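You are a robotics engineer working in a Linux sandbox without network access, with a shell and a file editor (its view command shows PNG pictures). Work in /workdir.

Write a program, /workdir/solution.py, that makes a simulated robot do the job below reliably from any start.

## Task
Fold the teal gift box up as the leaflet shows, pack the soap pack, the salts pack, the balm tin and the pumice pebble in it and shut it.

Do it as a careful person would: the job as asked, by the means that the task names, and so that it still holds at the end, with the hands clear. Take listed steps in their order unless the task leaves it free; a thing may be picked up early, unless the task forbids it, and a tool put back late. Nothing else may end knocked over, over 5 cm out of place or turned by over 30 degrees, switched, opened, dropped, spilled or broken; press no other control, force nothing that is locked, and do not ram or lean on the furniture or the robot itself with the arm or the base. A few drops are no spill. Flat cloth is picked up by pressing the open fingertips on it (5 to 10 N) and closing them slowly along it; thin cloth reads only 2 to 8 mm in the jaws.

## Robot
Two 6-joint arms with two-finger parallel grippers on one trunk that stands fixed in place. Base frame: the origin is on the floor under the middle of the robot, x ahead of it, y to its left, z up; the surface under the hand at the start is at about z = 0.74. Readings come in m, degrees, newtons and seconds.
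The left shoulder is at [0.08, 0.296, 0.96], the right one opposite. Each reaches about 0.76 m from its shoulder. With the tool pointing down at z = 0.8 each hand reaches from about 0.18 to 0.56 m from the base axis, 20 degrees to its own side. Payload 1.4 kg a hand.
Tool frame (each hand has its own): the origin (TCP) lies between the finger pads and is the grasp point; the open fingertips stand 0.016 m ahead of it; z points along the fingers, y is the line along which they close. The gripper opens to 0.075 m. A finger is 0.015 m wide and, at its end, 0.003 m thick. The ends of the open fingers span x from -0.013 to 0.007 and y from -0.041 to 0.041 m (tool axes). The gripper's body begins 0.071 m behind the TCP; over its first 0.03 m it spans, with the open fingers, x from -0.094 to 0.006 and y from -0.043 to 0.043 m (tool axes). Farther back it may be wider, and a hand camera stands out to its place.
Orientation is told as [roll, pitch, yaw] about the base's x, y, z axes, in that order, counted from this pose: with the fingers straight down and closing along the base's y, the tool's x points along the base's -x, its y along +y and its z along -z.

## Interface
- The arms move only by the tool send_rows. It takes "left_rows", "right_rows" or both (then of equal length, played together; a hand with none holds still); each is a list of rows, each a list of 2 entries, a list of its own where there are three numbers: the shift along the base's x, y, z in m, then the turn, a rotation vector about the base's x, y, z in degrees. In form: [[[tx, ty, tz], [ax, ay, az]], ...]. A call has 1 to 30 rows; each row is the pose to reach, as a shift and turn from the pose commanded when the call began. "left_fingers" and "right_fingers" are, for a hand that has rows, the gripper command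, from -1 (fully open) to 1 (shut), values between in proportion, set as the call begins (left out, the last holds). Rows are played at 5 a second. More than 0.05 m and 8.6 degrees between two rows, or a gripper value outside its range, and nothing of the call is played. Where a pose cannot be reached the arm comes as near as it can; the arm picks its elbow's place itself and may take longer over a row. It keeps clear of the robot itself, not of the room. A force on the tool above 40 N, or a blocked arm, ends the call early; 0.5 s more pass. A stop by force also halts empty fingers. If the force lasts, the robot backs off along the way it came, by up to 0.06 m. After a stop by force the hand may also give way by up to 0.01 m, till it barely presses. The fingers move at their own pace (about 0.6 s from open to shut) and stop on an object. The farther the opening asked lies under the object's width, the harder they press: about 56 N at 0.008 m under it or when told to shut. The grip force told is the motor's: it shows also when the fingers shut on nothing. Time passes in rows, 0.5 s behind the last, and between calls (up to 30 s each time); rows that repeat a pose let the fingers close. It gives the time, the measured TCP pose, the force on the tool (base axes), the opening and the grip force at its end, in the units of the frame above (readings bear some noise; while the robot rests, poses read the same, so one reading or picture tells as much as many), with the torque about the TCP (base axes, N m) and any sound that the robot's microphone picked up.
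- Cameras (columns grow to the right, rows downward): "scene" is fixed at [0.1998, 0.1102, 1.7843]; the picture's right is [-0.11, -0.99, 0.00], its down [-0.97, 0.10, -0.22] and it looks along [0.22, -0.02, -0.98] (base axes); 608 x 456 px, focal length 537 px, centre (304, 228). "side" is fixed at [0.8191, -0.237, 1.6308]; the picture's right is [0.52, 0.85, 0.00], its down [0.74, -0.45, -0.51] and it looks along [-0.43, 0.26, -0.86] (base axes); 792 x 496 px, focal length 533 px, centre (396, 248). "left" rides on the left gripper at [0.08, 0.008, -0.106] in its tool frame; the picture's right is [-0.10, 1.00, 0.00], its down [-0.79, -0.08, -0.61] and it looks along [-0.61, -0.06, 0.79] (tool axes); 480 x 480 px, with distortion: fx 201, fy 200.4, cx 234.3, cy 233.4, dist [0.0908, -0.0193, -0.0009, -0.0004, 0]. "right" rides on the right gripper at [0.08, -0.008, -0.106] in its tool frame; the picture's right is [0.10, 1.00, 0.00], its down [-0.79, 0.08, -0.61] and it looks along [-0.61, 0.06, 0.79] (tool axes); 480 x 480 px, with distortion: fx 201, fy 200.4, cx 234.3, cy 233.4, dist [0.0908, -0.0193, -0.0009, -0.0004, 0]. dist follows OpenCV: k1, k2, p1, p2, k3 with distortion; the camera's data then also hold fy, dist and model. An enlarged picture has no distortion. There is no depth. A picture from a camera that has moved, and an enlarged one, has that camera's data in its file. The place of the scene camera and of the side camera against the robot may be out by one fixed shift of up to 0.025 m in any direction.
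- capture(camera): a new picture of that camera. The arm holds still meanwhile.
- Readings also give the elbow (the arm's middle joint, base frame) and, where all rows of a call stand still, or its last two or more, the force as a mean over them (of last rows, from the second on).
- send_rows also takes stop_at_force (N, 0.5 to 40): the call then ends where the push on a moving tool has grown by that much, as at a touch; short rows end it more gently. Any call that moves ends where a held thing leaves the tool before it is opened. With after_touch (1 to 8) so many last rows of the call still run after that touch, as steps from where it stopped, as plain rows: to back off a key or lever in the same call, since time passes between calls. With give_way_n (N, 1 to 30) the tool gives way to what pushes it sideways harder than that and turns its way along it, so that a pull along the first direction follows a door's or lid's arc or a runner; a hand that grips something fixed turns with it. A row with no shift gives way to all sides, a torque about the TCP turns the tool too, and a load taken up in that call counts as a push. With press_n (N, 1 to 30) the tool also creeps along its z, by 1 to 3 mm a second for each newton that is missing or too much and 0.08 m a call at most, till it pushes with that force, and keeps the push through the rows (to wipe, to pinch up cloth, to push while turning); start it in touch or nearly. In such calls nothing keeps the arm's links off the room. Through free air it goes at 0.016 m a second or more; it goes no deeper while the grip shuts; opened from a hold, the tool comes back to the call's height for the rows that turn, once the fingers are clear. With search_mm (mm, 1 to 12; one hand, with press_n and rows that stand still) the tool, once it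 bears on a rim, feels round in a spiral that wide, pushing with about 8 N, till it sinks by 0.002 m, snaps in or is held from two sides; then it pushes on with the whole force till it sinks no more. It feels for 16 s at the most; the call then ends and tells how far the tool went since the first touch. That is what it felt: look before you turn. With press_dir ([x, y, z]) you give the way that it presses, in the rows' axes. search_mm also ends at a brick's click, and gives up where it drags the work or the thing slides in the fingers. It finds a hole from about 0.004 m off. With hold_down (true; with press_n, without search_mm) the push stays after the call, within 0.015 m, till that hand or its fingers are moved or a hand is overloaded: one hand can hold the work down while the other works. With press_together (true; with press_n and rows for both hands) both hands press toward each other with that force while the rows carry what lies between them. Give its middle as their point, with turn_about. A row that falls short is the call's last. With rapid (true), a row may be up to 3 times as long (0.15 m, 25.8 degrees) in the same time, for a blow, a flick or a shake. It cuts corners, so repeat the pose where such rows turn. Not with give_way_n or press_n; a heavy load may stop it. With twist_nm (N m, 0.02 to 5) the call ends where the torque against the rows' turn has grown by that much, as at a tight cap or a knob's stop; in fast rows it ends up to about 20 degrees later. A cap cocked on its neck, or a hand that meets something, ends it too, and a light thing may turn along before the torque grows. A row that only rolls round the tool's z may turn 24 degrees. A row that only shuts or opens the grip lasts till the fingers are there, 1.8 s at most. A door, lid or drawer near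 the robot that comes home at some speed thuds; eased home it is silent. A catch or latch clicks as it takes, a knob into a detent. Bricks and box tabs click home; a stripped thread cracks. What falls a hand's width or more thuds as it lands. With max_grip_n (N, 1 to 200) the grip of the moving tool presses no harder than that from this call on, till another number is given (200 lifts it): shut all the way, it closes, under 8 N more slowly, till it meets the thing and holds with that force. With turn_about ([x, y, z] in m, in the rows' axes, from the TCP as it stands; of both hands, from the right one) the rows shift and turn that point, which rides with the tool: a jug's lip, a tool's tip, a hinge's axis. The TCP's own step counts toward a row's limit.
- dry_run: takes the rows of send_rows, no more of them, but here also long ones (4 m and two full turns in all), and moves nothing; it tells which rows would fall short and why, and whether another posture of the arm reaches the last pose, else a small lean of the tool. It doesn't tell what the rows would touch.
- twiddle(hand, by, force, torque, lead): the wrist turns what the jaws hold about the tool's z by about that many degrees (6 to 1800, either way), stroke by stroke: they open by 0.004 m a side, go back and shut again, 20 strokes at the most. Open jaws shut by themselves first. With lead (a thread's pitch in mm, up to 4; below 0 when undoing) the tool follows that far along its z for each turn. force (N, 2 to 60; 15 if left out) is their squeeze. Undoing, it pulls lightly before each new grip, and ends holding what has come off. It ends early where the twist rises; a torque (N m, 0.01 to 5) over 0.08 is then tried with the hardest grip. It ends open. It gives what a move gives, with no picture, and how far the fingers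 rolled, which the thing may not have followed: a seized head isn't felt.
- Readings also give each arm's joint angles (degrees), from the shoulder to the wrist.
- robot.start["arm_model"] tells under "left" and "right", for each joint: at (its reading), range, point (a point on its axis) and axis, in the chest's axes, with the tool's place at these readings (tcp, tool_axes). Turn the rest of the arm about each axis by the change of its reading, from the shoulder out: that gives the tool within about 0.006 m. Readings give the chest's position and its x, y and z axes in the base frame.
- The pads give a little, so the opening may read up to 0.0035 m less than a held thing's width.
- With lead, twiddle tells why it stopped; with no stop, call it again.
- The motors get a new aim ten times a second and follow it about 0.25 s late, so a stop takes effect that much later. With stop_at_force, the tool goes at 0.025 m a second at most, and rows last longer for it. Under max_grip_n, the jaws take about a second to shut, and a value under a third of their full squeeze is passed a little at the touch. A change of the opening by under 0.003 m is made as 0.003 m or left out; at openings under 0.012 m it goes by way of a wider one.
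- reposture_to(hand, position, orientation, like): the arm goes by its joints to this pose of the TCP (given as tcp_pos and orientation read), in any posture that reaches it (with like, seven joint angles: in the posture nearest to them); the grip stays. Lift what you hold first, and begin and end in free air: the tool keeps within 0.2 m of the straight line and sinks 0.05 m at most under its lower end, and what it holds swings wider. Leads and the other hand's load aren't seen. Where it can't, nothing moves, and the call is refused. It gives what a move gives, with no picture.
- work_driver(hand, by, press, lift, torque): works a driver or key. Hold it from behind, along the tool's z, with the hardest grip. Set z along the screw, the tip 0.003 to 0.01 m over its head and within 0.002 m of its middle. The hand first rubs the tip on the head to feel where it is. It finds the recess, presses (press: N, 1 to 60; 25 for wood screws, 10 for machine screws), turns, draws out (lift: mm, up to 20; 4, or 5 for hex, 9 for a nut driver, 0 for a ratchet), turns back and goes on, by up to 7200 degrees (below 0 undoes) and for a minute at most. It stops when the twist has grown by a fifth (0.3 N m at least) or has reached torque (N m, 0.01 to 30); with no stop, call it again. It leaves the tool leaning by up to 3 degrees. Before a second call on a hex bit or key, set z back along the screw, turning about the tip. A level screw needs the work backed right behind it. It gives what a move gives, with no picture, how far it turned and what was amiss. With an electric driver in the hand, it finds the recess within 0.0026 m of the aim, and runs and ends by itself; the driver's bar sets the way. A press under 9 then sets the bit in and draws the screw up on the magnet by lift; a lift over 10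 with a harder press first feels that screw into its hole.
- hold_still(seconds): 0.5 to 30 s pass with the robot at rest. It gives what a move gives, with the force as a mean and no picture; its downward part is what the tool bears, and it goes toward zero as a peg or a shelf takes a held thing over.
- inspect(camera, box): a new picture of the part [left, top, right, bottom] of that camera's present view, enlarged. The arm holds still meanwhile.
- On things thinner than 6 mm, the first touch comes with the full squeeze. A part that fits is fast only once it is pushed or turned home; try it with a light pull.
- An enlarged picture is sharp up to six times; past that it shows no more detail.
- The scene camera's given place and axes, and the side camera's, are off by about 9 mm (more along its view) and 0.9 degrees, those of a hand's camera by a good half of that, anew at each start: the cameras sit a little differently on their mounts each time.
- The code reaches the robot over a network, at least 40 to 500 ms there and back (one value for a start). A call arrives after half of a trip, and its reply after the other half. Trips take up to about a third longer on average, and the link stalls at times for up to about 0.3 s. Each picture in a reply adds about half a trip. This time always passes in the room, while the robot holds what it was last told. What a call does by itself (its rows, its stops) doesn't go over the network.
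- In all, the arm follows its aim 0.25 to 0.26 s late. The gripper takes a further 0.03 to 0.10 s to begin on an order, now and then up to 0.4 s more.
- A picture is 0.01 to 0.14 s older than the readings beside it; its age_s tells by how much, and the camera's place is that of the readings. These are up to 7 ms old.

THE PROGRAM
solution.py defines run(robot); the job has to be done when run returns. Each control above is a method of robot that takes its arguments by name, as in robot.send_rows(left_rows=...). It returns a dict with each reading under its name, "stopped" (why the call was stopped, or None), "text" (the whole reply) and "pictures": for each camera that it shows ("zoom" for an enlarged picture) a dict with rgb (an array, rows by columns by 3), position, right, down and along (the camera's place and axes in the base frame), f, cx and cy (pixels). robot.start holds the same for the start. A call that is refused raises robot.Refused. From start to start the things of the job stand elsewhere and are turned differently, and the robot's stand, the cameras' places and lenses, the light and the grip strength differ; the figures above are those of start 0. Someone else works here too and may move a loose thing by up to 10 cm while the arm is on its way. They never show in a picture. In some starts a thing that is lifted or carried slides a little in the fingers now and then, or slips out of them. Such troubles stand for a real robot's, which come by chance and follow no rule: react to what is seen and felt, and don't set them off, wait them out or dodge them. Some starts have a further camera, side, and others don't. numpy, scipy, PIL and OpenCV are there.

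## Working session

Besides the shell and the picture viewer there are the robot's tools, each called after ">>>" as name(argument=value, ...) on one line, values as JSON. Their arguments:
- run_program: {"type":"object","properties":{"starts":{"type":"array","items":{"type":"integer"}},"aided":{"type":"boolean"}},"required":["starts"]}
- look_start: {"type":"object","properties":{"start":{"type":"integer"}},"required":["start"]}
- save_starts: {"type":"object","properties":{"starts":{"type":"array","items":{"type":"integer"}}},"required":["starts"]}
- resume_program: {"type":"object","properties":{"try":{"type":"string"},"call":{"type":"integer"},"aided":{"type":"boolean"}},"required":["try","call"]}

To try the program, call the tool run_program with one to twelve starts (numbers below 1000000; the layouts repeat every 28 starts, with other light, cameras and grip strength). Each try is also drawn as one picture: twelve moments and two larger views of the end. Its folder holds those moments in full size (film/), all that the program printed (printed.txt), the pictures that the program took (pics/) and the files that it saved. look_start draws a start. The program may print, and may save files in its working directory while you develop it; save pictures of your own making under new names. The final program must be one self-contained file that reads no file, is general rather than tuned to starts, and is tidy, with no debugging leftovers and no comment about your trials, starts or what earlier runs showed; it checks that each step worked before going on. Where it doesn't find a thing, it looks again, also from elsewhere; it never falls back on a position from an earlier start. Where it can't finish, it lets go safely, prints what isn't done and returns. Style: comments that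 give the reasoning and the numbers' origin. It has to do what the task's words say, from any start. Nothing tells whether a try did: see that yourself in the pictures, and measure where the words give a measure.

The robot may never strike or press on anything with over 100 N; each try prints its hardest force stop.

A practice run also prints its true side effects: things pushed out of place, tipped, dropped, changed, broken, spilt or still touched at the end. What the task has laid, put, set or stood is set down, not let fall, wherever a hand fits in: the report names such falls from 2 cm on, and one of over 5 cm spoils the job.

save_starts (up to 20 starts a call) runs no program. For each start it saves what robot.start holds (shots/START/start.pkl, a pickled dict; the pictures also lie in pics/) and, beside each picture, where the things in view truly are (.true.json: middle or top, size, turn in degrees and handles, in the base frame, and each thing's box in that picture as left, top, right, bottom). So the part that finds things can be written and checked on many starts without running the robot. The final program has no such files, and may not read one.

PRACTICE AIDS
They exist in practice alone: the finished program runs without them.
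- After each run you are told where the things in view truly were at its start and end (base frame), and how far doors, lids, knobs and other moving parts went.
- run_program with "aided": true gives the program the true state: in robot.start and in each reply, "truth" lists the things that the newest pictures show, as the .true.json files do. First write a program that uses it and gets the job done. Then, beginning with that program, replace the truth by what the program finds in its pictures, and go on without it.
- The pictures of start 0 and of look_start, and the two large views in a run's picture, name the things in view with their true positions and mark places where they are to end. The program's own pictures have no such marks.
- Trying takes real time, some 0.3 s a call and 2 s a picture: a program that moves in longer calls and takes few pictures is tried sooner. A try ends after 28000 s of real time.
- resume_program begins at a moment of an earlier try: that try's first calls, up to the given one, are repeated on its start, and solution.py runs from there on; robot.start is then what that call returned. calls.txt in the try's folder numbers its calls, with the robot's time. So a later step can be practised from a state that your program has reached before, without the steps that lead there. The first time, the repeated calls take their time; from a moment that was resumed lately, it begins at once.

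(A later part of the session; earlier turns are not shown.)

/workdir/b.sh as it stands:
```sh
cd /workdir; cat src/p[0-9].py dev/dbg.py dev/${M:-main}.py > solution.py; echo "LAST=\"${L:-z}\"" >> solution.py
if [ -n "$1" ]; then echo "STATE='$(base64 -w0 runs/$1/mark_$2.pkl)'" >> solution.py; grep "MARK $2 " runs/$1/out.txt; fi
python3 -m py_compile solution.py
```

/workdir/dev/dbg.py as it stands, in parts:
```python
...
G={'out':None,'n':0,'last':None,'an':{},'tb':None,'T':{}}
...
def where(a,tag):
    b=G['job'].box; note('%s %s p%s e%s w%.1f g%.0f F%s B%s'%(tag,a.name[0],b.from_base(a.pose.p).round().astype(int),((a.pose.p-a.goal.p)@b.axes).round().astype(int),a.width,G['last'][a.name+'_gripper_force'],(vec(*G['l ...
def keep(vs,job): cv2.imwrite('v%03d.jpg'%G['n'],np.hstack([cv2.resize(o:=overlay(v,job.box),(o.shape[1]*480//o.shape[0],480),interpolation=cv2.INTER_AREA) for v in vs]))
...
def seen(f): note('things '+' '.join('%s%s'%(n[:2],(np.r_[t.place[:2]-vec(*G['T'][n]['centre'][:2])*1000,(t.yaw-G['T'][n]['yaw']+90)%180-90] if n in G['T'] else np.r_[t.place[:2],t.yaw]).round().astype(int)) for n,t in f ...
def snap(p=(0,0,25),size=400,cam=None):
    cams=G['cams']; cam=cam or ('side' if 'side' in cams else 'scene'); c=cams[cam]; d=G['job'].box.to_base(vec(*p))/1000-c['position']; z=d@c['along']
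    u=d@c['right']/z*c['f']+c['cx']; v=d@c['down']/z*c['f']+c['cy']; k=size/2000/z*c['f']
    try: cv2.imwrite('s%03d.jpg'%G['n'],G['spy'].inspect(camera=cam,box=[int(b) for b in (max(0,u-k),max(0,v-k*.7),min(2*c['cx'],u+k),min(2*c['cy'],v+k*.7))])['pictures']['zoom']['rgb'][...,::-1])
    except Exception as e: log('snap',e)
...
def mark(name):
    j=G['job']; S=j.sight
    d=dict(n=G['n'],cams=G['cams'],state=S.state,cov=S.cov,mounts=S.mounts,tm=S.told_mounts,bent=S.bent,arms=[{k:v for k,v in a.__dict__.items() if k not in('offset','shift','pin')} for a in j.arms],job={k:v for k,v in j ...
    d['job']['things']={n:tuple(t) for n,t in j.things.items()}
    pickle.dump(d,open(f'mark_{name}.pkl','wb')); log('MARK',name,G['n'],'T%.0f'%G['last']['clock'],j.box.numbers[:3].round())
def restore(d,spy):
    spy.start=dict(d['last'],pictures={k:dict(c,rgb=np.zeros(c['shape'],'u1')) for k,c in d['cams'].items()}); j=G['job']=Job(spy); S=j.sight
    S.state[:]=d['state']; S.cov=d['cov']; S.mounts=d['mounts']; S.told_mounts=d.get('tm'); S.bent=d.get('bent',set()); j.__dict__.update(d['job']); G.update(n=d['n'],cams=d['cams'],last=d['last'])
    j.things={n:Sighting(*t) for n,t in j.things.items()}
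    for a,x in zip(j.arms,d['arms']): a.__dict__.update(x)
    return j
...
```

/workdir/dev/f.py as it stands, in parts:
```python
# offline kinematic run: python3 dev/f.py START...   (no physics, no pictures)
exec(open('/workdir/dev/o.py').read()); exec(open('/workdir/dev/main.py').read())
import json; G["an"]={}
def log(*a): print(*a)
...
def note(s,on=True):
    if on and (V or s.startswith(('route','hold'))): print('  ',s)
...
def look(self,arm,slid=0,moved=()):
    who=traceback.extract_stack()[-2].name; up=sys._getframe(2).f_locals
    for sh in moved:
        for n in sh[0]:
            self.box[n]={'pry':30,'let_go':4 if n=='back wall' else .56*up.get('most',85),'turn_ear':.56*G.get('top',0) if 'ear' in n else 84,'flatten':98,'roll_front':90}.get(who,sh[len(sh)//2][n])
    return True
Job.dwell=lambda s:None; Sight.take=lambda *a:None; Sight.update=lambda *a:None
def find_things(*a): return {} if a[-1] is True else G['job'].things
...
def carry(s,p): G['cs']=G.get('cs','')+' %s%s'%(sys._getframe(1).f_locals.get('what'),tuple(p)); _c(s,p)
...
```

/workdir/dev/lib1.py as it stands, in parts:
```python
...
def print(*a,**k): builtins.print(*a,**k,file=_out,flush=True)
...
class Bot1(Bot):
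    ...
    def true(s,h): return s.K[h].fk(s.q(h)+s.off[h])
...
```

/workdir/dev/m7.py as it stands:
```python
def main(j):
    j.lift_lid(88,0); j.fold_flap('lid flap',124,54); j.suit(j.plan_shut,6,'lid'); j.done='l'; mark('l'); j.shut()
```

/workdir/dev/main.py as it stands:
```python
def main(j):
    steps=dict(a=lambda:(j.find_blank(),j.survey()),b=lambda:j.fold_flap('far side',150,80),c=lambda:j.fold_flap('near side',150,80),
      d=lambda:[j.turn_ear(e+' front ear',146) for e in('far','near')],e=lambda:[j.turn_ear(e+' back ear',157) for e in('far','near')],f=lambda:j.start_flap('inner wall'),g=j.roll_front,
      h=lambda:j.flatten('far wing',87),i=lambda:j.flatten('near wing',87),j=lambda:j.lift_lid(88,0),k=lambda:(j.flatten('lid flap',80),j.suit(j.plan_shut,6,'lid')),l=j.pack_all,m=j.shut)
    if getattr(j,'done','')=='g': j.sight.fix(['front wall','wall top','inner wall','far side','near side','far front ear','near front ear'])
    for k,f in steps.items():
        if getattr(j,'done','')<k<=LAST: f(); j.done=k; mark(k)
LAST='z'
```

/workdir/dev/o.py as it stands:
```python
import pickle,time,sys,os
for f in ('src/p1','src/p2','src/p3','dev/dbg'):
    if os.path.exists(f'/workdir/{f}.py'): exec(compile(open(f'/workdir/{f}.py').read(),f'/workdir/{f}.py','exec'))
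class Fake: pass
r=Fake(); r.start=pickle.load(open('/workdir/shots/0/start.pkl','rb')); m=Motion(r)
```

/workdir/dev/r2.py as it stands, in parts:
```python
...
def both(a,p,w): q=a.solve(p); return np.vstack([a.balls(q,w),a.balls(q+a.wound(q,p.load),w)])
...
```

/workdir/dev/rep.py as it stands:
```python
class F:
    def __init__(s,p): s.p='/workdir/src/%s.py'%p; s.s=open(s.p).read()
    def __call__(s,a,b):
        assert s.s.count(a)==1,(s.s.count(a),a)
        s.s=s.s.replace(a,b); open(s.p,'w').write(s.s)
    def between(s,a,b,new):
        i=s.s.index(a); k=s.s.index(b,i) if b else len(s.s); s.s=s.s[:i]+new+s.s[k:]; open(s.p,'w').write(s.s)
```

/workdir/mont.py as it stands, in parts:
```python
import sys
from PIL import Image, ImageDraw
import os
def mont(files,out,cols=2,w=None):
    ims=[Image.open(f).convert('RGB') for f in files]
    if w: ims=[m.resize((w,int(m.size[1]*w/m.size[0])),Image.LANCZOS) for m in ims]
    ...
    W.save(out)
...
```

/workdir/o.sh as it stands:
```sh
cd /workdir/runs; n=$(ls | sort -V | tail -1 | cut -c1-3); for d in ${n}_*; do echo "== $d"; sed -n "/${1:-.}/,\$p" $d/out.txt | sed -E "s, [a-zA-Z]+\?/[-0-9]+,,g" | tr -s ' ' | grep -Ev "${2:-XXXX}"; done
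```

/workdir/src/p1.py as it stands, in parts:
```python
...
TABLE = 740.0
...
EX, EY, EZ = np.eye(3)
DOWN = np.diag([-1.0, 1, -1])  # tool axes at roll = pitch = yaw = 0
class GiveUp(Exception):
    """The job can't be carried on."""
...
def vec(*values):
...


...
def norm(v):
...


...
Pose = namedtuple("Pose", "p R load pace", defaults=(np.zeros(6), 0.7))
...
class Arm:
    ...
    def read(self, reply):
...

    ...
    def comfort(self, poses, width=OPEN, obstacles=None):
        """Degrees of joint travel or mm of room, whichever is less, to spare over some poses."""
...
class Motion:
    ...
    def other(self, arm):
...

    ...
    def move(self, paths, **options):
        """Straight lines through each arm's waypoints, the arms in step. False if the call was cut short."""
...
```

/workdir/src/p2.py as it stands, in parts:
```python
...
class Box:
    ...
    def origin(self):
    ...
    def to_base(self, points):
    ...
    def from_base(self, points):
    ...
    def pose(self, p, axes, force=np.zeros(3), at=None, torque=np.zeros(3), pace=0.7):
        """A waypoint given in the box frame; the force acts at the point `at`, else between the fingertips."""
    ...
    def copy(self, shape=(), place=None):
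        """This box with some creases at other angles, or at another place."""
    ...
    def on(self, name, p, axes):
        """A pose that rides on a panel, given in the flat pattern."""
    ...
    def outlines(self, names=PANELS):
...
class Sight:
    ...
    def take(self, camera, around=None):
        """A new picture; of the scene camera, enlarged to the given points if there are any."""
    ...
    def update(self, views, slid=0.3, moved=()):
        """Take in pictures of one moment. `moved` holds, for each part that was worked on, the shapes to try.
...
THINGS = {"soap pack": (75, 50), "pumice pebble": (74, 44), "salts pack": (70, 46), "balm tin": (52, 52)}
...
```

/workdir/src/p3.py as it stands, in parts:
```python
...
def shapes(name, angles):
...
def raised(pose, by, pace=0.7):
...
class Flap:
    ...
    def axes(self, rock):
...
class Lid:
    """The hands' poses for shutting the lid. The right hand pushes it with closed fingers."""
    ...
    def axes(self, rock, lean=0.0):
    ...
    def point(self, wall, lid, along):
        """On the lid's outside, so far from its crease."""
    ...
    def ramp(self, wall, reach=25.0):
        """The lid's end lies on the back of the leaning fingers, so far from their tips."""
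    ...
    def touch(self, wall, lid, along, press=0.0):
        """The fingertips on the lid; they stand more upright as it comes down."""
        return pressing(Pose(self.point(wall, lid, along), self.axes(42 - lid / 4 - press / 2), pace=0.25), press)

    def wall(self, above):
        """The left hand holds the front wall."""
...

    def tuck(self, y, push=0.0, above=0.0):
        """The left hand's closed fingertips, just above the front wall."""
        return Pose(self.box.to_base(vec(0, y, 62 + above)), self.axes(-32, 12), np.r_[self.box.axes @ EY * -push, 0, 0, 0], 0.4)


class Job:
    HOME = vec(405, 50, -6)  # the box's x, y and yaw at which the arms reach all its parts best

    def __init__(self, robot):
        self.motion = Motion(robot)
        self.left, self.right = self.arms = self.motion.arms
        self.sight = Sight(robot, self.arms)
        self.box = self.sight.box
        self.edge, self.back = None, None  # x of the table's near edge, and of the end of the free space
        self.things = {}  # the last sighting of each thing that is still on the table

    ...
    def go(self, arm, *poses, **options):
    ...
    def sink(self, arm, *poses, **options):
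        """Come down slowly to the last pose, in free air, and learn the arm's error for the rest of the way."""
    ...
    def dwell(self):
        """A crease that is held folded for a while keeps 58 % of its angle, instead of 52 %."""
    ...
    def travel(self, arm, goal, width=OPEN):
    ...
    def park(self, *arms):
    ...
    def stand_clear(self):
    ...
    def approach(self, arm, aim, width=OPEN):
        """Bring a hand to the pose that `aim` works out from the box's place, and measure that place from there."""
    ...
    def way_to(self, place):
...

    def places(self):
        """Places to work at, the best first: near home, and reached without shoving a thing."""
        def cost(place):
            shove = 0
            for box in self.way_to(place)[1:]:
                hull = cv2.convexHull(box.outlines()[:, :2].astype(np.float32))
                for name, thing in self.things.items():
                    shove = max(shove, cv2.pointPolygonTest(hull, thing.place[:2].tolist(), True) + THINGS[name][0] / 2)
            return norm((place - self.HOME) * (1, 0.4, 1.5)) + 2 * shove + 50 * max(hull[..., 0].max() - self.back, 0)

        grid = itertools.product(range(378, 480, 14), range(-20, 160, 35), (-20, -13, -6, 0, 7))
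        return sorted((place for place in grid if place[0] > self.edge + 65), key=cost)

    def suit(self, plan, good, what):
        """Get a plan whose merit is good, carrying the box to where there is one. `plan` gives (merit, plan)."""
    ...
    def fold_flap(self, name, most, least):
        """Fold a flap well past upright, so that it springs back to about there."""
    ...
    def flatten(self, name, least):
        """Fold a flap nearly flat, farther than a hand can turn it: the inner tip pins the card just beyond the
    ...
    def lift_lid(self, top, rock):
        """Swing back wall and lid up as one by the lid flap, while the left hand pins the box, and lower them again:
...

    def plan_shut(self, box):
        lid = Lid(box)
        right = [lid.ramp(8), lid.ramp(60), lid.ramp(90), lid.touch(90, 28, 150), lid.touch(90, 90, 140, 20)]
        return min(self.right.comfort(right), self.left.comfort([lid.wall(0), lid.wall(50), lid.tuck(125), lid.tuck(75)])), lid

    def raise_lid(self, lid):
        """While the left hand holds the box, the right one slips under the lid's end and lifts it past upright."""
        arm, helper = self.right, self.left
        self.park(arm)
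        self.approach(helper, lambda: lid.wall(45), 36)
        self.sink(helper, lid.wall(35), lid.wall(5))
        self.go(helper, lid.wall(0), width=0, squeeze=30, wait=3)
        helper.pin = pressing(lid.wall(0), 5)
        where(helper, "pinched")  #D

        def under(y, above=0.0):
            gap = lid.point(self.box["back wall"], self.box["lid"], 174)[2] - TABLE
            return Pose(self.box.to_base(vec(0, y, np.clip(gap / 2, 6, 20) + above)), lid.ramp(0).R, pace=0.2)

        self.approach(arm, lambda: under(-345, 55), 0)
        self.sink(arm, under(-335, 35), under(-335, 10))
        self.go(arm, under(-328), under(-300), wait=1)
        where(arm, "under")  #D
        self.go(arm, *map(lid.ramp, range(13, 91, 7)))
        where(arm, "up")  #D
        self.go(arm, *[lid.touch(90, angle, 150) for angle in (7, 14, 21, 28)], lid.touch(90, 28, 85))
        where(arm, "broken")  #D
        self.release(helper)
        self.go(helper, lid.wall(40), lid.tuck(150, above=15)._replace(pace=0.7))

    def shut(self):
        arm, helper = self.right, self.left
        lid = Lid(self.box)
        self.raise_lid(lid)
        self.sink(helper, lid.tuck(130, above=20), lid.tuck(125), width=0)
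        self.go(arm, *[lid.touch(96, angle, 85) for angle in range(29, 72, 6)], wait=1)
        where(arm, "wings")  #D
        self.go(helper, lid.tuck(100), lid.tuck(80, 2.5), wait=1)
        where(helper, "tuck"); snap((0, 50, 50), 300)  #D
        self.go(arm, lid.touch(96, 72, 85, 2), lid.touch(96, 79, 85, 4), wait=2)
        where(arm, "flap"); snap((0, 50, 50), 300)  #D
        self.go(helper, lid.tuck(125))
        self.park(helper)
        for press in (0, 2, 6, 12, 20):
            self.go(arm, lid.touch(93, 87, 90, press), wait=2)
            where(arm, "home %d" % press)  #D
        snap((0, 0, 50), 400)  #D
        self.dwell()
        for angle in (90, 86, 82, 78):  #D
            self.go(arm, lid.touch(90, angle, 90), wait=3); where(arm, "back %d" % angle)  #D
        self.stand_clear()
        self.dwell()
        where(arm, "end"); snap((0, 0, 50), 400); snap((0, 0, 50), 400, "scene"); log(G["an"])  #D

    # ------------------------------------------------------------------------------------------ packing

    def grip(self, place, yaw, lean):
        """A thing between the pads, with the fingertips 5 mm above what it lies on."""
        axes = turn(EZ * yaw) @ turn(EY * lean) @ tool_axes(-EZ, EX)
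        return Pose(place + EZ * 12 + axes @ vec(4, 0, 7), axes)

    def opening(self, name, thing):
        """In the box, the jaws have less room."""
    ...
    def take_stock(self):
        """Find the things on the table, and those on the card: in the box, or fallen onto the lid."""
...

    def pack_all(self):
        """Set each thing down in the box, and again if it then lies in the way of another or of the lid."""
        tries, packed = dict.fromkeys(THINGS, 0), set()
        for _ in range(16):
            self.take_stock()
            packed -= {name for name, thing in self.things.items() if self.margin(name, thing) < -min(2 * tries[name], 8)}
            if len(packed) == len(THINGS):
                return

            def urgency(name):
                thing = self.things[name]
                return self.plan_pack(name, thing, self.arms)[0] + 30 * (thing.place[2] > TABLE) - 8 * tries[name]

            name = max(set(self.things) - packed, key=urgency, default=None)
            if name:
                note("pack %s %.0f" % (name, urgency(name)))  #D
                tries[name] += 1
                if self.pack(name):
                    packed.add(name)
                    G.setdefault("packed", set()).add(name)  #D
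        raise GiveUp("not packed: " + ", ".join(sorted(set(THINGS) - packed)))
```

View /workdir/pics/m.png

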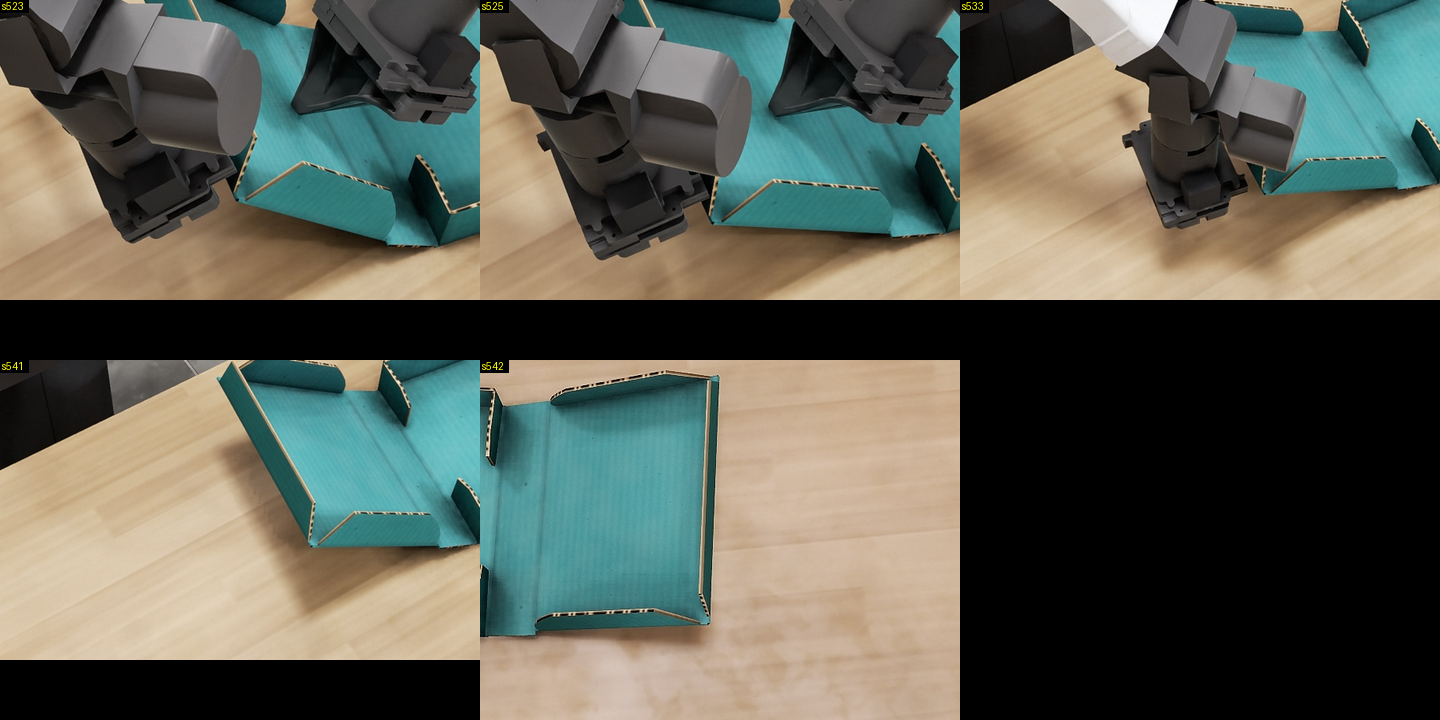

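```bash
cd /workdir; cat > /tmp/e.py <<'E'
exec(open('/workdir/dev/rep.py').read())
rep=F('p3')
rep.between('    def tuck(self','\n\nclass Job','''    def tuck(self, y, z, push=0.0):
        """The left hand's closed fingertips, pointing at the front from outside."""
        return Pose(self.box.to_base(vec(0, y, z)), self.axes(-32, 12), np.r_[self.box.axes @ EY * -push, 0, 0, 0], 0.4)
''')
rep('''for angle in (7, 14, 21, 28)], lid.touch(90, 28, 85))''','''for angle in (7, 14, 21, 28, 28, 12)])''')
rep('''lid.tuck(150, above=15)._replace(pace=0.7))''','''lid.tuck(135, 75)._replace(pace=0.7))''')
rep('''        self.sink(helper, lid.tuck(130, above=20), lid.tuck(125), width=0)
        self.go(arm, *[lid.touch(96, angle, 85) for angle in range(29, 72, 6)], wait=1)''','''        self.sink(helper, lid.tuck(130, 65), lid.tuck(115, 38), width=0)
        self.go(helper, lid.tuck(97, 35), wait=1)
        self.go(arm, *[lid.touch(96, angle, 85) for angle in range(11, 72, 6)], wait=1)''')
rep('lid.tuck(100), lid.tuck(80, 2.5), wait=1)','lid.tuck(104, 62), lid.tuck(80, 62, 2.5), wait=1)')
rep('self.go(helper, lid.tuck(125))','self.go(helper, lid.tuck(125, 65))')
rep('lid.tuck(125), lid.tuck(75)]','lid.tuck(130, 65), lid.tuck(75, 62)]')
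open('dev/m7.py','w').write('''def main(j):
    j.lift_lid(88,0); j.fold_flap('lid flap',120,54); j.suit(j.plan_shut,6,'lid'); j.pack_all(); j.done='l'; mark('l'); j.shut()
''')
E
python3 /tmp/e.py; python3 dev/f.py 0; M=m7 ./b.sh 070_start0 i
```

```text
{}
0 ok 202 [392.  50.  -6.] T697  inner wall(406, 85, -6) lid(392, 50, -6)
MARK i 454 T1067 [462.  81. -23.]
```

>>> resume_program(try="070_start0", call=454, aided=true)

```text
start 0: the program ran to its end; ended at 1291 s after 150 calls; force stops 0; side effects: none; picture: runs/075_start0/film.png
truly, at the start (base frame, m): teal gift box middle [0.386, 0.062, 0.741], turned -159.0 degrees; soap pack middle [0.326, 0.433, 0.751], turned -120.0 degrees; teal gift box inside top [0.387, 0.061, 0.743], turned -159.0 degrees; salts pack middle [0.531, -0.302, 0.751], turned -141.0 degrees; balm tin middle [0.316, -0.292, 0.75], turned 1.0 degrees; pumice pebble middle [0.446, 0.416, 0.751], turned 67.0 degrees; teal gift box inner wall middle [0.325, 0.221, 0.741], turned to 0.0 degrees (shut 90.0, open 0.0); teal gift box right back ear middle [0.311, -0.091, 0.741], turned to 0.0 degrees (shut 90.0, open 0.0); teal gift box wall top middle [0.335, 0.196, 0.741], turned to -0.0 degrees (shut 90.0, open 0.0); teal gift box front wall middle [0.344, 0.17, 0.741], turned to -0.0 degrees (shut 90.0, open 0.0); teal gift box right lid wing middle [0.361, -0.194, 0.741], turned to 0.0 degrees (shut 90.0, open 0.0); teal gift box back wall middle [0.428, -0.046, 0.741], turned to -0.0 degrees (shut 90.0, open 0.0); teal gift box right side middle [0.269, 0.017, 0.741], turned to 0.0 degrees (shut 90.0, open 0.0); teal gift box left front ear middle [0.461, 0.217, 0.741], turned to -0.0 degrees (shut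 90.0, open 0.0); teal gift box right front ear middle [0.227, 0.126, 0.741], turned to -0.0 degrees (shut 90.0, open 0.0); teal gift box lid middle [0.468, -0.149, 0.741], turned to 0.0 degrees (shut 90.0, open 0.0)
truly, at the end (base frame, m): teal gift box middle [0.399, 0.047, 0.741], turned 167.0 degrees; soap pack middle [0.448, 0.069, 0.754], turned 167.0 degrees; teal gift box inside top [0.399, 0.046, 0.743], turned 167.0 degrees; salts pack middle [0.436, -0.006, 0.754], turned 167.0 degrees; balm tin middle [0.316, -0.292, 0.75], turned 1.0 degrees; pumice pebble middle [0.366, 0.091, 0.754], turned -13.0 degrees; teal gift box lid flap middle [0.327, -0.263, 0.785], turned to 63.3 degrees (shut 90.0, open 0.0); teal gift box lid middle [0.348, -0.172, 0.757], turned to -2.2 degrees (shut 90.0, open 0.0); teal gift box left lid wing middle [0.44, -0.195, 0.776], turned to 96.8 degrees (shut 90.0, open 0.0); teal gift box right lid wing middle [0.256, -0.152, 0.776], turned to 98.1 degrees (shut 90.0, open 0.0); teal gift box wall top middle [0.419, 0.134, 0.79], turned to 89.5 degrees (shut 90.0, open 0.0); teal gift box front wall middle [0.42, 0.137, 0.766], turned to 89.4 degrees (shut 90.0, open 0.0); teal gift box inner wall middle [0.418, 0.13, 0.766], turned to 89.7 degrees (shut 90.0, open 0.0)
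truly, parts that move: teal gift box inner wall turns from 90 (shut) to 0 (open) degrees: 0 at the start, 0 to 89.7 on the way, 89.7 at the end; teal gift box right back ear turns from 90 (shut) to 0 (open) degrees: 0 at the start, 0 to 91.6 on the way, 91.5 at the end; teal gift box wall top turns from 90 (shut) to 0 (open) degrees: -0 at the start, -0 to 89.5 on the way, 89.5 at the end; teal gift box front wall turns from 90 (shut) to 0 (open) degrees: -0 at the start, -0 to 89.4 on the way, 89.4 at the end; teal gift box right lid wing turns from 90 (shut) to 0 (open) degrees: 0 at the start, 0 to 98.3 on the way, 98.1 at the end; teal gift box back wall turns from 90 (shut) to 0 (open) degrees: -0 at the start, -0 to 79.9 on the way, 8.2 at the end; teal gift box right side turns from 90 (shut) to 0 (open) degrees: 0 at the start, 0 to 89.3 on the way, 89.3 at the end; teal gift box left front ear turns from 90 (shut) to 0 (open) degrees: -0 at the start, -0 to 89.6 on the way, 89.6 at the end
```

```bash
cd /workdir; ./o.sh "MARK" "brought|took" | cut -c1-350; d=$(ls -d runs/* | sort -V | tail -1); python3 mont.py 3 420 $(ls $d/s[0-9]*.jpg | tail -5)
```

```text
== 075_start0
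```

View /workdir/pics/m.png

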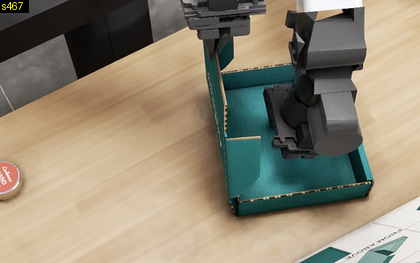

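```bash
cd /workdir && ./o.sh "things" "brought|took" | cut -c1-120 | sed -n '1,5p;$p'; ls runs/075_start0/pics | tail -8 | tr '\n' ' '; python3 mont.py 4 400 $(ls runs/075_start0/pics/*zoom.png | tail -4)
```

```text
== 075_start0
508 things pu[-7 0 0] so[-5 2 0] sa[-7 5 0] fw89/90 wt90/90 iw90/90
508 pu:-336 so:-329 sa:-282 
508 pack soap pack 10 
510 things so[-8 4 1] ns89/90
GIVEUP not packed: balm tin
659_zoom.json 659_zoom.png 660_zoom.json 660_zoom.png 661_zoom.json 661_zoom.png 662_zoom.json 662_zoom.png 
```

View /workdir/pics/m.png

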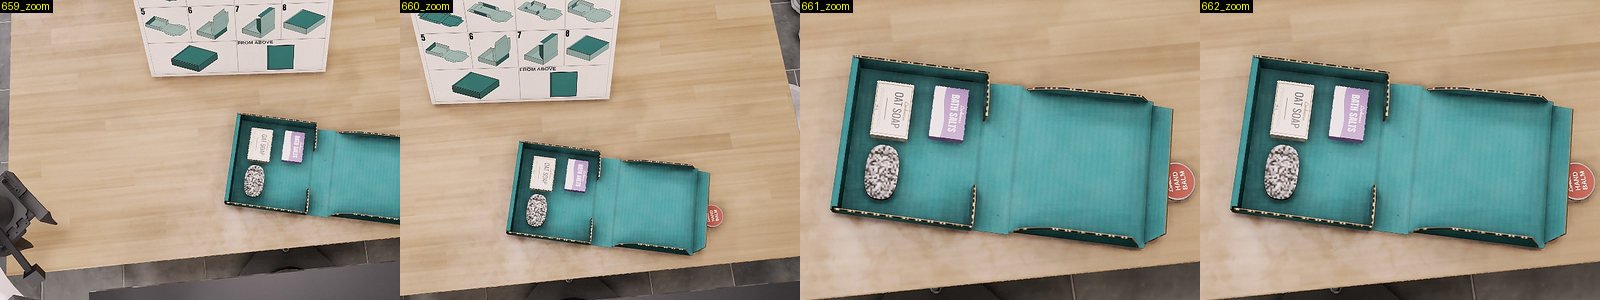

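```bash
cd /workdir && cat > dev/l2.py <<'E'
exec(open('/workdir/dev/o.py').read())
import json
class R: pass
spy=R(); j=restore(pickle.load(open('runs/070_start0/mark_i.pkl','rb')),spy)
def parts(box):
    lid=Lid(box)
    return [j.right.comfort([p]) for p in (lid.ramp(8), lid.ramp(60), lid.ramp(90), lid.touch(90, 28, 150), lid.touch(90, 90, 90, 12))]+[j.left.comfort([p]) for p in(lid.wall(0), lid.wall(50), lid.tuck(130, 65), lid.tuck(75, 62))]
for place in itertools.product((392,434),(50,120,155),(-13,0,10)):
    print(place,np.round(parts(j.box.copy(place=place))).astype(int))
P=[]
for s in range(28):
    T={}
    for cam in('scene','side','left','right'):
        for k in (s,s+28):
            if os.path.exists(f:=f'shots/{k}/pics/000_{cam}.true.json'): T.update({t['name']:t for t in json.load(open(f))['things']})
    print(s,[tuple(int(1000*c) for c in T[n]['centre'][:2]) for n in THINGS if n in T])
E
python3 dev/l2.py | tr -d ',' | tr -s ' '
```

```text
(392 50 -13) [25 34 46 49 40 41 32 47 48]
(392 50 0) [27 32 38 37 34 44 35 49 52]
(392 50 10) [10 14 23 26 29 47 37 41 44]
(392 120 -13) [25 39 51 48 29 45 35 46 46]
(392 120 0) [25 34 43 36 14 48 38 47 49]
(392 120 10) [26 24 27 22 -3 50 40 44 43]
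(392 155 -13) [27 42 53 46 -3 46 36 42 46]
(392 155 0) [24 35 43 33 -3 48 39 46 47]
(392 155 10) [25 28 26 6 -3 51 41 47 45]
(434 50 -13) [25 34 45 43 32 34 25 47 48]
(434 50 0) [27 28 31 29 24 38 29 49 52]
(434 50 10) [-10 4 13 14 11 41 32 52 55]
(434 120 -13) [25 39 50 41 -3 38 29 41 46]
(434 120 0) [25 33 35 22 -3 41 33 47 49]
(434 120 10) [12 13 12 -3 -3 44 35 49 52]
(434 155 -13) [27 41 52 34 -3 39 30 37 46]
(434 155 0) [24 34 35 -3 -3 42 34 46 47]
(434 155 10) [20 17 -3 -3 -3 45 36 48 50]
0 [(326 433) (446 416) (531 -302) (316 -293)]
1 [(346 401) (448 451) (466 -288) (368 -315)]
2 [(302 296) (489 251) (507 -453) (376 -446)]
3 [(411 302) (524 317) (565 -362) (365 -398)]
4 [(399 375) (569 406) (523 -318) (433 -374)]
5 [(351 330) (503 363) (509 -359) (416 -412)]
6 [(394 403) (517 365) (576 -344) (412 -306)]
7 [(407 344) (562 364) (516 -404) (420 -394)]
8 [(438 323) (636 305) (579 -390) (397 -351)]
9 [(357 398) (580 391) (543 -380) (400 -339)]
10 [(379 274) (492 294) (561 -437) (410 -401)]
11 [(491 407) (625 394) (587 -366) (463 -362)]
12 [(456 271) (632 251) (589 -406) (412 -440)]
13 [(318 425) (473 464) (454 -304) (312 -290)]
14 [(417 230) (573 248) (542 -505) (343 -514)]
15 [(426 345) (581 342) (568 -415) (445 -423)]
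16 [(433 443) (523 400) (536 -265) (386 -313)]
17 [(420 405) (534 407) (589 -354) (426 -321)]
18 [(490 378) (597 376) (614 -320) (485 -344)]
19 [(441 291) (564 356) (594 -403) (452 -427)]
20 [(439 290) (569 244) (609 -410) (477 -455)]
21 [(424 346) (624 339) (583 -395) (487 -380)]
22 [(377 339) (473 397) (491 -369) (377 -358)]
23 [(349 397) (507 388) (516 -351) (389 -378)]
24 [(398 403) (586 394) (584 -344) (476 -360)]
25 [(427 257) (550 279) (594 -414) (393 -455)]
26 [(454 293) (595 282) (574 -419) (457 -421)]
27 [(388 340) (513 315) (497 -417) (358 -378)]
```

```bash
cd /workdir && cat > /tmp/e.py <<'E'
exec(open('/workdir/dev/rep.py').read())
rep=F('p3')
rep.between('    def places(self','        grid = itertools.product(range(378','''    def berth(self, box):
        """How far the card keeps from the things on the table."""
        hull = cv2.convexHull(box.outlines()[:, :2].astype(np.float32))
        return min((-cv2.pointPolygonTest(hull, thing.place[:2].tolist(), True) - THINGS[name][0] / 2
                    for name, thing in self.things.items() if thing.place[2] == TABLE), default=99)

    def places(self):
        """Places to work at, the best first: near home, and reached without shoving a thing."""
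        def cost(place):
            way = self.way_to(place)[1:]
            shove, over = -min(0, *map(self.berth, way)), max(way[-1].outlines()[:, 0].max() - self.back, 0)
            return norm((place - self.HOME) * (1, 0.4, 1.5)) + 2 * shove + 50 * over

''')
rep('''self.axes(42 - lid / 4 - press / 2)''','''self.axes(42 - lid / 5)''')
rep.between('    def plan_shut(self','    def raise_lid','''    def plan_shut(self, box):
        """The box must also stand clear of the things before they are packed, for they'd shift if it were carried."""
        lid = Lid(box)
        right = [lid.ramp(8), lid.ramp(60), lid.ramp(90), lid.touch(90, 28, 150), lid.touch(90, 90, 90, 8)]
        left = [lid.wall(0), lid.wall(50), lid.tuck(130, 65), lid.tuck(75, 62)]
        return min(self.right.comfort(right), self.left.comfort(left), self.berth(box) / 2 - 10), lid

''')
rep('''    def pack_all(self):''','''    def look_around(self):
        """Look for the missing things with the hands' cameras, and failing that, under the lid."""
        known = len(self.things)
        for arm in self.arms:
            for x, y in ((270, 480), (420, 340), (400, 130)):
                self.travel(arm, Pose(vec(x, y * arm.side, 920), DOWN))
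                for name, thing in find_things(self.sight.take(arm.name), arm.pose.p[:2], (220, 200), 2).items():
                    if all(norm(thing.place - other.place) > 35 for other in self.things.values()):
                        self.things.setdefault(name, thing)
            self.park(arm)
        note("looked around"); seen(self.things)  #D
        if len(self.things) == known and self.box.origin[1] < 130:
            self.carry(self.box.numbers[:3] + vec(0, 45, 0))
            self.take_stock()

    def pack_all(self):''')
rep('''            if len(packed) == len(THINGS):
                return

''','''            if len(packed) == len(THINGS):
                return
            if not set(self.things) - packed or len(self.things) < len(THINGS) and not any(tries.values()):
                self.look_around()
            if carries < 3 and self.plan_shut(self.box)[0] < (-6 if packed else 4):
                carries += 1
                self.suit(self.plan_shut, 8, "lid")
                continue

''')
rep('''tries, packed = dict.fromkeys(THINGS, 0), set()''','''tries, packed, carries = dict.fromkeys(THINGS, 0), set(), 0''')
open('dev/m7.py','w').write('''def main(j):
    j.lift_lid(88,0); j.fold_flap('lid flap',120,54); j.suit(j.plan_shut,8,'lid'); j.pack_all(); j.done='l'; mark('l'); j.shut()
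''')
s=open('dev/main.py').read()
s=s.replace("h=lambda:j.flatten('far wing',87),i=lambda:j.flatten('near wing',87),j=lambda:j.lift_lid(88,0)","h=lambda:j.lift_lid(88,0),i=lambda:j.flatten('far wing',87),j=lambda:j.flatten('near wing',87)")
s=s.replace("j.flatten('lid flap',80),j.suit(j.plan_shut,6","j.fold_flap('lid flap',120,54),j.suit(j.plan_shut,8")
open('dev/main.py','w').write(s)
E
python3 /tmp/e.py; python3 dev/f.py 0; M=m7 ./b.sh 070_start0 i
```

```text
{}
0 ok 202 [406. 120.  -6.] T666  inner wall(406, 85, -6) lid(406, 120, -6)
MARK i 454 T1067 [462.  81. -23.]
```

>>> resume_program(try="070_start0", call=454, aided=true)

```text
start 0: the program ran to its end; ended at 1416 s after 148 calls; force stops 0; side effects: none; picture: runs/076_start0/film.png
truly, at the start (base frame, m): teal gift box middle [0.386, 0.062, 0.741], turned -159.0 degrees; soap pack middle [0.326, 0.433, 0.751], turned -120.0 degrees; teal gift box inside top [0.387, 0.061, 0.743], turned -159.0 degrees; salts pack middle [0.531, -0.302, 0.751], turned -141.0 degrees; balm tin middle [0.316, -0.292, 0.75], turned 1.0 degrees; pumice pebble middle [0.446, 0.416, 0.751], turned 67.0 degrees; teal gift box inner wall middle [0.325, 0.221, 0.741], turned to 0.0 degrees (shut 90.0, open 0.0); teal gift box right back ear middle [0.311, -0.091, 0.741], turned to 0.0 degrees (shut 90.0, open 0.0); teal gift box wall top middle [0.335, 0.196, 0.741], turned to -0.0 degrees (shut 90.0, open 0.0); teal gift box front wall middle [0.344, 0.17, 0.741], turned to -0.0 degrees (shut 90.0, open 0.0); teal gift box right lid wing middle [0.361, -0.194, 0.741], turned to 0.0 degrees (shut 90.0, open 0.0); teal gift box back wall middle [0.428, -0.046, 0.741], turned to -0.0 degrees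 (shut 90.0, open 0.0); teal gift box right side middle [0.269, 0.017, 0.741], turned to 0.0 degrees (shut 90.0, open 0.0); teal gift box left front ear middle [0.461, 0.217, 0.741], turned to -0.0 degrees (shut 90.0, open 0.0); teal gift box right front ear middle [0.227, 0.126, 0.741], turned to -0.0 degrees (shut 90.0, open 0.0); teal gift box lid middle [0.468, -0.149, 0.741], turned to 0.0 degrees (shut 90.0, open 0.0)
truly, at the end (base frame, m): teal gift box middle [0.466, 0.078, 0.741], turned 157.0 degrees; soap pack middle [0.515, 0.091, 0.754], turned 158.0 degrees; teal gift box inside top [0.466, 0.077, 0.743], turned 157.0 degrees; salts pack middle [0.492, 0.032, 0.754], turned -22.0 degrees; balm tin middle [0.409, 0.059, 0.753], turned -103.0 degrees; pumice pebble middle [0.44, 0.124, 0.754], turned -23.0 degrees; teal gift box right front ear middle [0.434, 0.188, 0.766], turned to 89.6 degrees (shut 90.0, open 0.0); teal gift box right side middle [0.372, 0.118, 0.766], turned to 89.2 degrees (shut 90.0, open 0.0); teal gift box wall top middle [0.501, 0.16, 0.79], turned to 87.5 degrees (shut 90.0, open 0.0); teal gift box front wall middle [0.502, 0.163, 0.766], turned to 89.4 degrees (shut 90.0, open 0.0); teal gift box inner wall middle [0.499, 0.156, 0.766], turned to 91.6 degrees (shut 90.0, open 0.0)
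truly, parts that move: teal gift box inner wall turns from 90 (shut) to 0 (open) degrees: 0 at the start, 0 to 91.6 on the way, 91.6 at the end; teal gift box right back ear turns from 90 (shut) to 0 (open) degrees: 0 at the start, 0 to 91.8 on the way, 91.8 at the end; teal gift box wall top turns from 90 (shut) to 0 (open) degrees: -0 at the start, -0 to 89.5 on the way, 87.5 at the end; teal gift box front wall turns from 90 (shut) to 0 (open) degrees: -0 at the start, -0 to 90.4 on the way, 89.4 at the end; teal gift box right lid wing turns from 90 (shut) to 0 (open) degrees: 0 at the start, 0 to 98.3 on the way, 98.1 at the end; teal gift box back wall turns from 90 (shut) to 0 (open) degrees: -0 at the start, -0 to 90.6 on the way, 88 at the end; teal gift box right side turns from 90 (shut) to 0 (open) degrees: 0 at the start, 0 to 89.3 on the way, 89.2 at the end; teal gift box left front ear turns from 90 (shut) to 0 (open) degrees: -0 at the start, -0 to 89.8 on the way, 89.6 at the end
```

```bash
cd /workdir; ./o.sh . | grep -E "carried|>>|GIVE|Trace"; ./o.sh "MARK" "brought|took" | cut -c1-350; d=$(ls -d runs/* | sort -V | tail -1); python3 mont.py 3 420 $(ls $d/s[0-9]*.jpg | tail -5)
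```

```text
== 076_start0
MARK l 562 T1298 [459. 78. -23.]
567 pinched l p[ 0 89 30] e[0 1 0] w9.1 g19 F[1 1 4] B[ 6 -2 0] wt89/90 iw91/90 bw8/6 fs89/90 fbe93/93 nfe90/90 nbe89/88
573 under r p[ 0 -300 13] e[0 0 2] w0.0 g43 F[ 1 -3 3] B[ 6 -2 0] lf63/64 fW97/97 nW98/99
574 up r p[ 0 -86 198] e[ 0 -3 -2] w0.0 g43 F[-7 -7 -1] B[ 6 -2 0] 
575 broken r p[ 5 -66 199] e[ 5 -3 3] w0.0 g43 F[5 7 2] B[ 6 -2 0] l17/-0
581 wings r p[ 1 -8 77] e[ 1 -4 6] w0.0 g42 F[ -7 -11 1] B[6 0 0] wt88/90 iw92/90 bw91/6 l74/-0 fbe93/93
582 tuck l p[ 2 91 54] e[ 2 11 -8] w0.0 g43 F[11 11 -4] B[7 0 0] l71/-0 lf72/64
584 flap r p[ 1 -9 79] e[ 1 -7 19] w0.0 g43 F[ -6 -13 12] B[7 0 0] ffe90/90
588 home 0 r p[ 2 -2 61] e[ 2 -3 9] w0.0 g43 F[ -7 -12 2] B[7 1 0] l85/-0 lf45/64 fs89/90 fbe93/93
589 home 2 r p[ 2 -3 60] e[ 2 -4 8] w0.0 g43 F[-5 -9 5] B[7 1 0] 
590 home 6 r p[ 2 -3 58] e[ 2 -4 6] w0.0 g42 F[-4 -7 8] B[7 1 0] l86/-0 lf40/64
591 home 12 r p[ 2 -4 55] e[ 2 -5 3] w0.0 g43 F[-1 -4 12] B[7 1 0] lf29/64
592 home 20 r p[ 1 -7 50] e[ 1 -8 -2] w0.0 g42 F[ 0 -1 21] B[7 1 0] l89/-0 ns89/90
595 back 90 r p[ 2 -2 58] e[2 0 6] w0.0 g43 F[ 1 -1 1] B[7 1 0] l88/-0
596 back 86 r p[ 3 -1 60] e[3 1 2] w0.0 g43 F[ 7 11 -1] B[7 1 0] lf22/64
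597 back 82 r p[ 5 -2 68] e[5 1 3] w0.0 g43 F[ 5 9 -1] B[7 1 0] l83/-0
598 back 78 r p[ 5 -4 73] e[5 0 2] w0.0 g43 F[ 7 11 -1] B[7 1 0] bw88/6 l81/-0 nbe92/88
600 end r p[ 46 -590 204] e[ 4 -2 4] w0.0 g43 F[ 5 -1 2] B[7 0 0] fw89/90 ns89/90 nfe90/90
{'near front ear': 89.6, 'near side': 89.2, 'wall top': 87.5, 'front wall': 89.4, 'inner wall': 91.6}
```

View /workdir/pics/m.png

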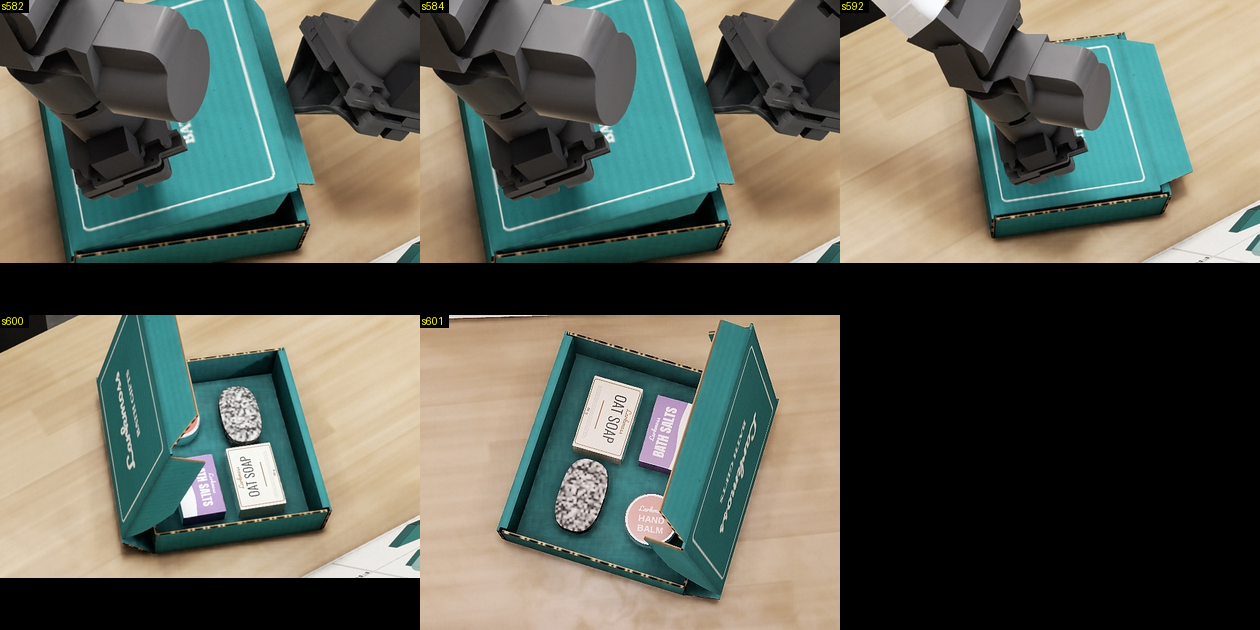

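```bash
cd /workdir; cat > /tmp/e.py <<'E'
exec(open('/workdir/dev/rep.py').read())
rep=F('p3')
rep('''np.r_[self.box.axes @ EY * -push, 0, 0, 0], 0.4)
''','''np.r_[self.box.axes @ EY * -push, 0, 0, 0], 0.3)

    def on_flap(self, lid, flap, push=0.0):
        """The same on the lid flap's outside, 12 mm from its edge."""
        box = self.box.copy({"back wall": 90, "lid": lid, "lid flap": flap})
        return self.tuck(*box.from_base(box.on("lid flap", vec(0, -340, -2), DOWN).p)[1:], push)
''')
rep.between('''        self.go(helper, lid.wall(40), lid.tuck(135''','    # ------------------------------------------------------------------------------------------ packing','''        self.go(helper, lid.wall(40), lid.tuck(135, 75)._replace(pace=0.7))
        self.stop_front(lid)
        self.go(arm, *[lid.touch(96, angle, 85) for angle in range(11, 60, 6)])

    def stop_front(self, lid):
        """The left fingertips keep the box from sliding away under the right hand's push."""
        self.sink(self.left, lid.tuck(130, 65), lid.tuck(115, 38), width=0)
        self.go(self.left, lid.tuck(97, 35), wait=1)

    def straighten_back(self, lid):
        """Under a lid that has sprung open, the back wall is pushed upright first, or the wings would meet the ears."""
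        def crease(wall, behind=0.0, above=-8.0):
            pose = lid.touch(wall, angle, 0)
            return pose._replace(p=pose.p + self.box.axes @ vec(0, -behind, above))

        angle = self.box["lid"]
        self.approach(self.left, lambda: lid.tuck(135, 75), 0)
        self.stop_front(lid)
        self.approach(self.right, lambda: crease(self.box["back wall"], 45, 30), 0)
        self.go(self.right, crease(self.box["back wall"], 20), crease(100), lid.touch(100, angle, 15), lid.touch(98, angle + 5, 85))
        where(self.right, "straight")  #D

    def tuck_flap(self, lid):
        """With the lid ajar, fold its flap in past the front wall, and lower both. False if it stands on the wall."""
        arm, helper, ajar = self.right, self.left, 69
        self.go(arm, lid.touch(96, 60, 85))
        self.go(helper, lid.tuck(115, 50), lid.tuck(125, 110))
        self.go(arm, lid.touch(96, ajar - 3, 85), wait=1)
        self.box["back wall"], self.box["lid"] = 90, ajar
        view = self.sight.take(helper.name)
        good = self.sight.update([view], 3, [[{"lid": a, "lid flap": b} for a in range(63, 76, 2) for b in range(40, 90, 6)]])
        keep([view], self); where(arm, "ajar %d %.2f" % (good, self.sight.matched))  #D
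        ajar, flap = np.clip(self.box["lid"], 63, 73), np.clip(self.box["lid flap"], 40, 80)
        self.sink(helper, raised(lid.on_flap(ajar, flap - 18), 12), lid.on_flap(ajar, flap - 18))
        self.go(helper, *[lid.on_flap(ajar, angle, (angle - flap) / 16) for angle in np.linspace(flap, 112, 5)], wait=1)
        for push in (3, 4.5, 6):
            where(helper, "tuck")  #D
            if (helper.pose.p - lid.on_flap(ajar, 108).p) @ self.box.axes[:, 1] < 0:
                break
            self.go(helper, lid.on_flap(ajar, 112, push + 1.5), wait=2)
        push = norm(helper.load)
        self.motion.move({arm: [lid.touch(96, angle - 3, 85, 1) for angle in (ajar + 2, 75, 77, 80)],
                          helper: [lid.on_flap(angle, 112, push) for angle in (ajar + 2, 74, 75, 75)]})
        self.go(arm, lid.touch(96, 77, 85, 4), wait=2)
        where(helper, "down"); where(arm, "flap"); snap((0, 50, 50), 300)  #D
        tucked = arm.pose.p[2] < lid.point(90, 78, 85)[2]
        self.go(helper, lid.tuck(125, 70))
        return tucked

    def shut(self):
        """Shut the lid. What keeps it down is its flap, which springs against the front wall's inside."""
        arm, lid = self.right, Lid(self.box)
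        for _ in range(ATTEMPTS):
            if self.box["back wall"] + self.box["lid"] < 70:
                self.raise_lid(lid)
            else:
                self.straighten_back(lid)
            if any(self.tuck_flap(lid) for _ in range(2)):
                self.park(self.left)
                self.go(arm, lid.touch(93, 87, 90), lid.touch(93, 87, 90, 5), wait=2)
                where(arm, "home"); snap((0, 0, 50), 400)  #D
                self.dwell()
                for angle in (90, 86, 80):  #D
                    self.go(arm, lid.touch(90, angle, 90), wait=3); where(arm, "back %d" % angle)  #D
            self.stand_clear()
            self.dwell()
            where(arm, "end"); snap((0, 0, 50), 400); snap((0, 0, 50), 400, "scene"); log(G["an"])  #D
            rests = [(90, 90), *itertools.product(range(5, 90, 7), range(0, 80, 7))]
            self.look(None, 10, [[{"back wall": a, "lid": b} for a, b in rests], shapes("lid flap", range(30, 100, 6))])
            note("looked %.2f" % self.sight.matched); log(self.box.numbers.round())  #D
            if self.box["back wall"] + self.box["lid"] > 172:
                return
        raise GiveUp("the lid does not stay shut")

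''')
open('dev/m7.py','w').write('''ATTEMPTS=2
def main(j):
    j.shut()
''')
E
python3 /tmp/e.py; echo "ATTEMPTS=1" >> dev/main.py; sed -i 's/Sight.update=lambda \*a:None/Sight.update=lambda *a:0; Sight.matched=1/' dev/f.py; python3 dev/f.py 0 | tail -5 | cut -c1-200; M=m7 ./b.sh 076_start0 l
```

```text
{}
[406. 120.  -6.  90.  90.  90.  47.  35.  66.  90.  90.  88.  98.  90.  90.  88.  98.]
0 GIVEUP the lid does not stay shut 202 [406. 120.  -6.]
MARK l 562 T1298 [459.  78. -23.]
```

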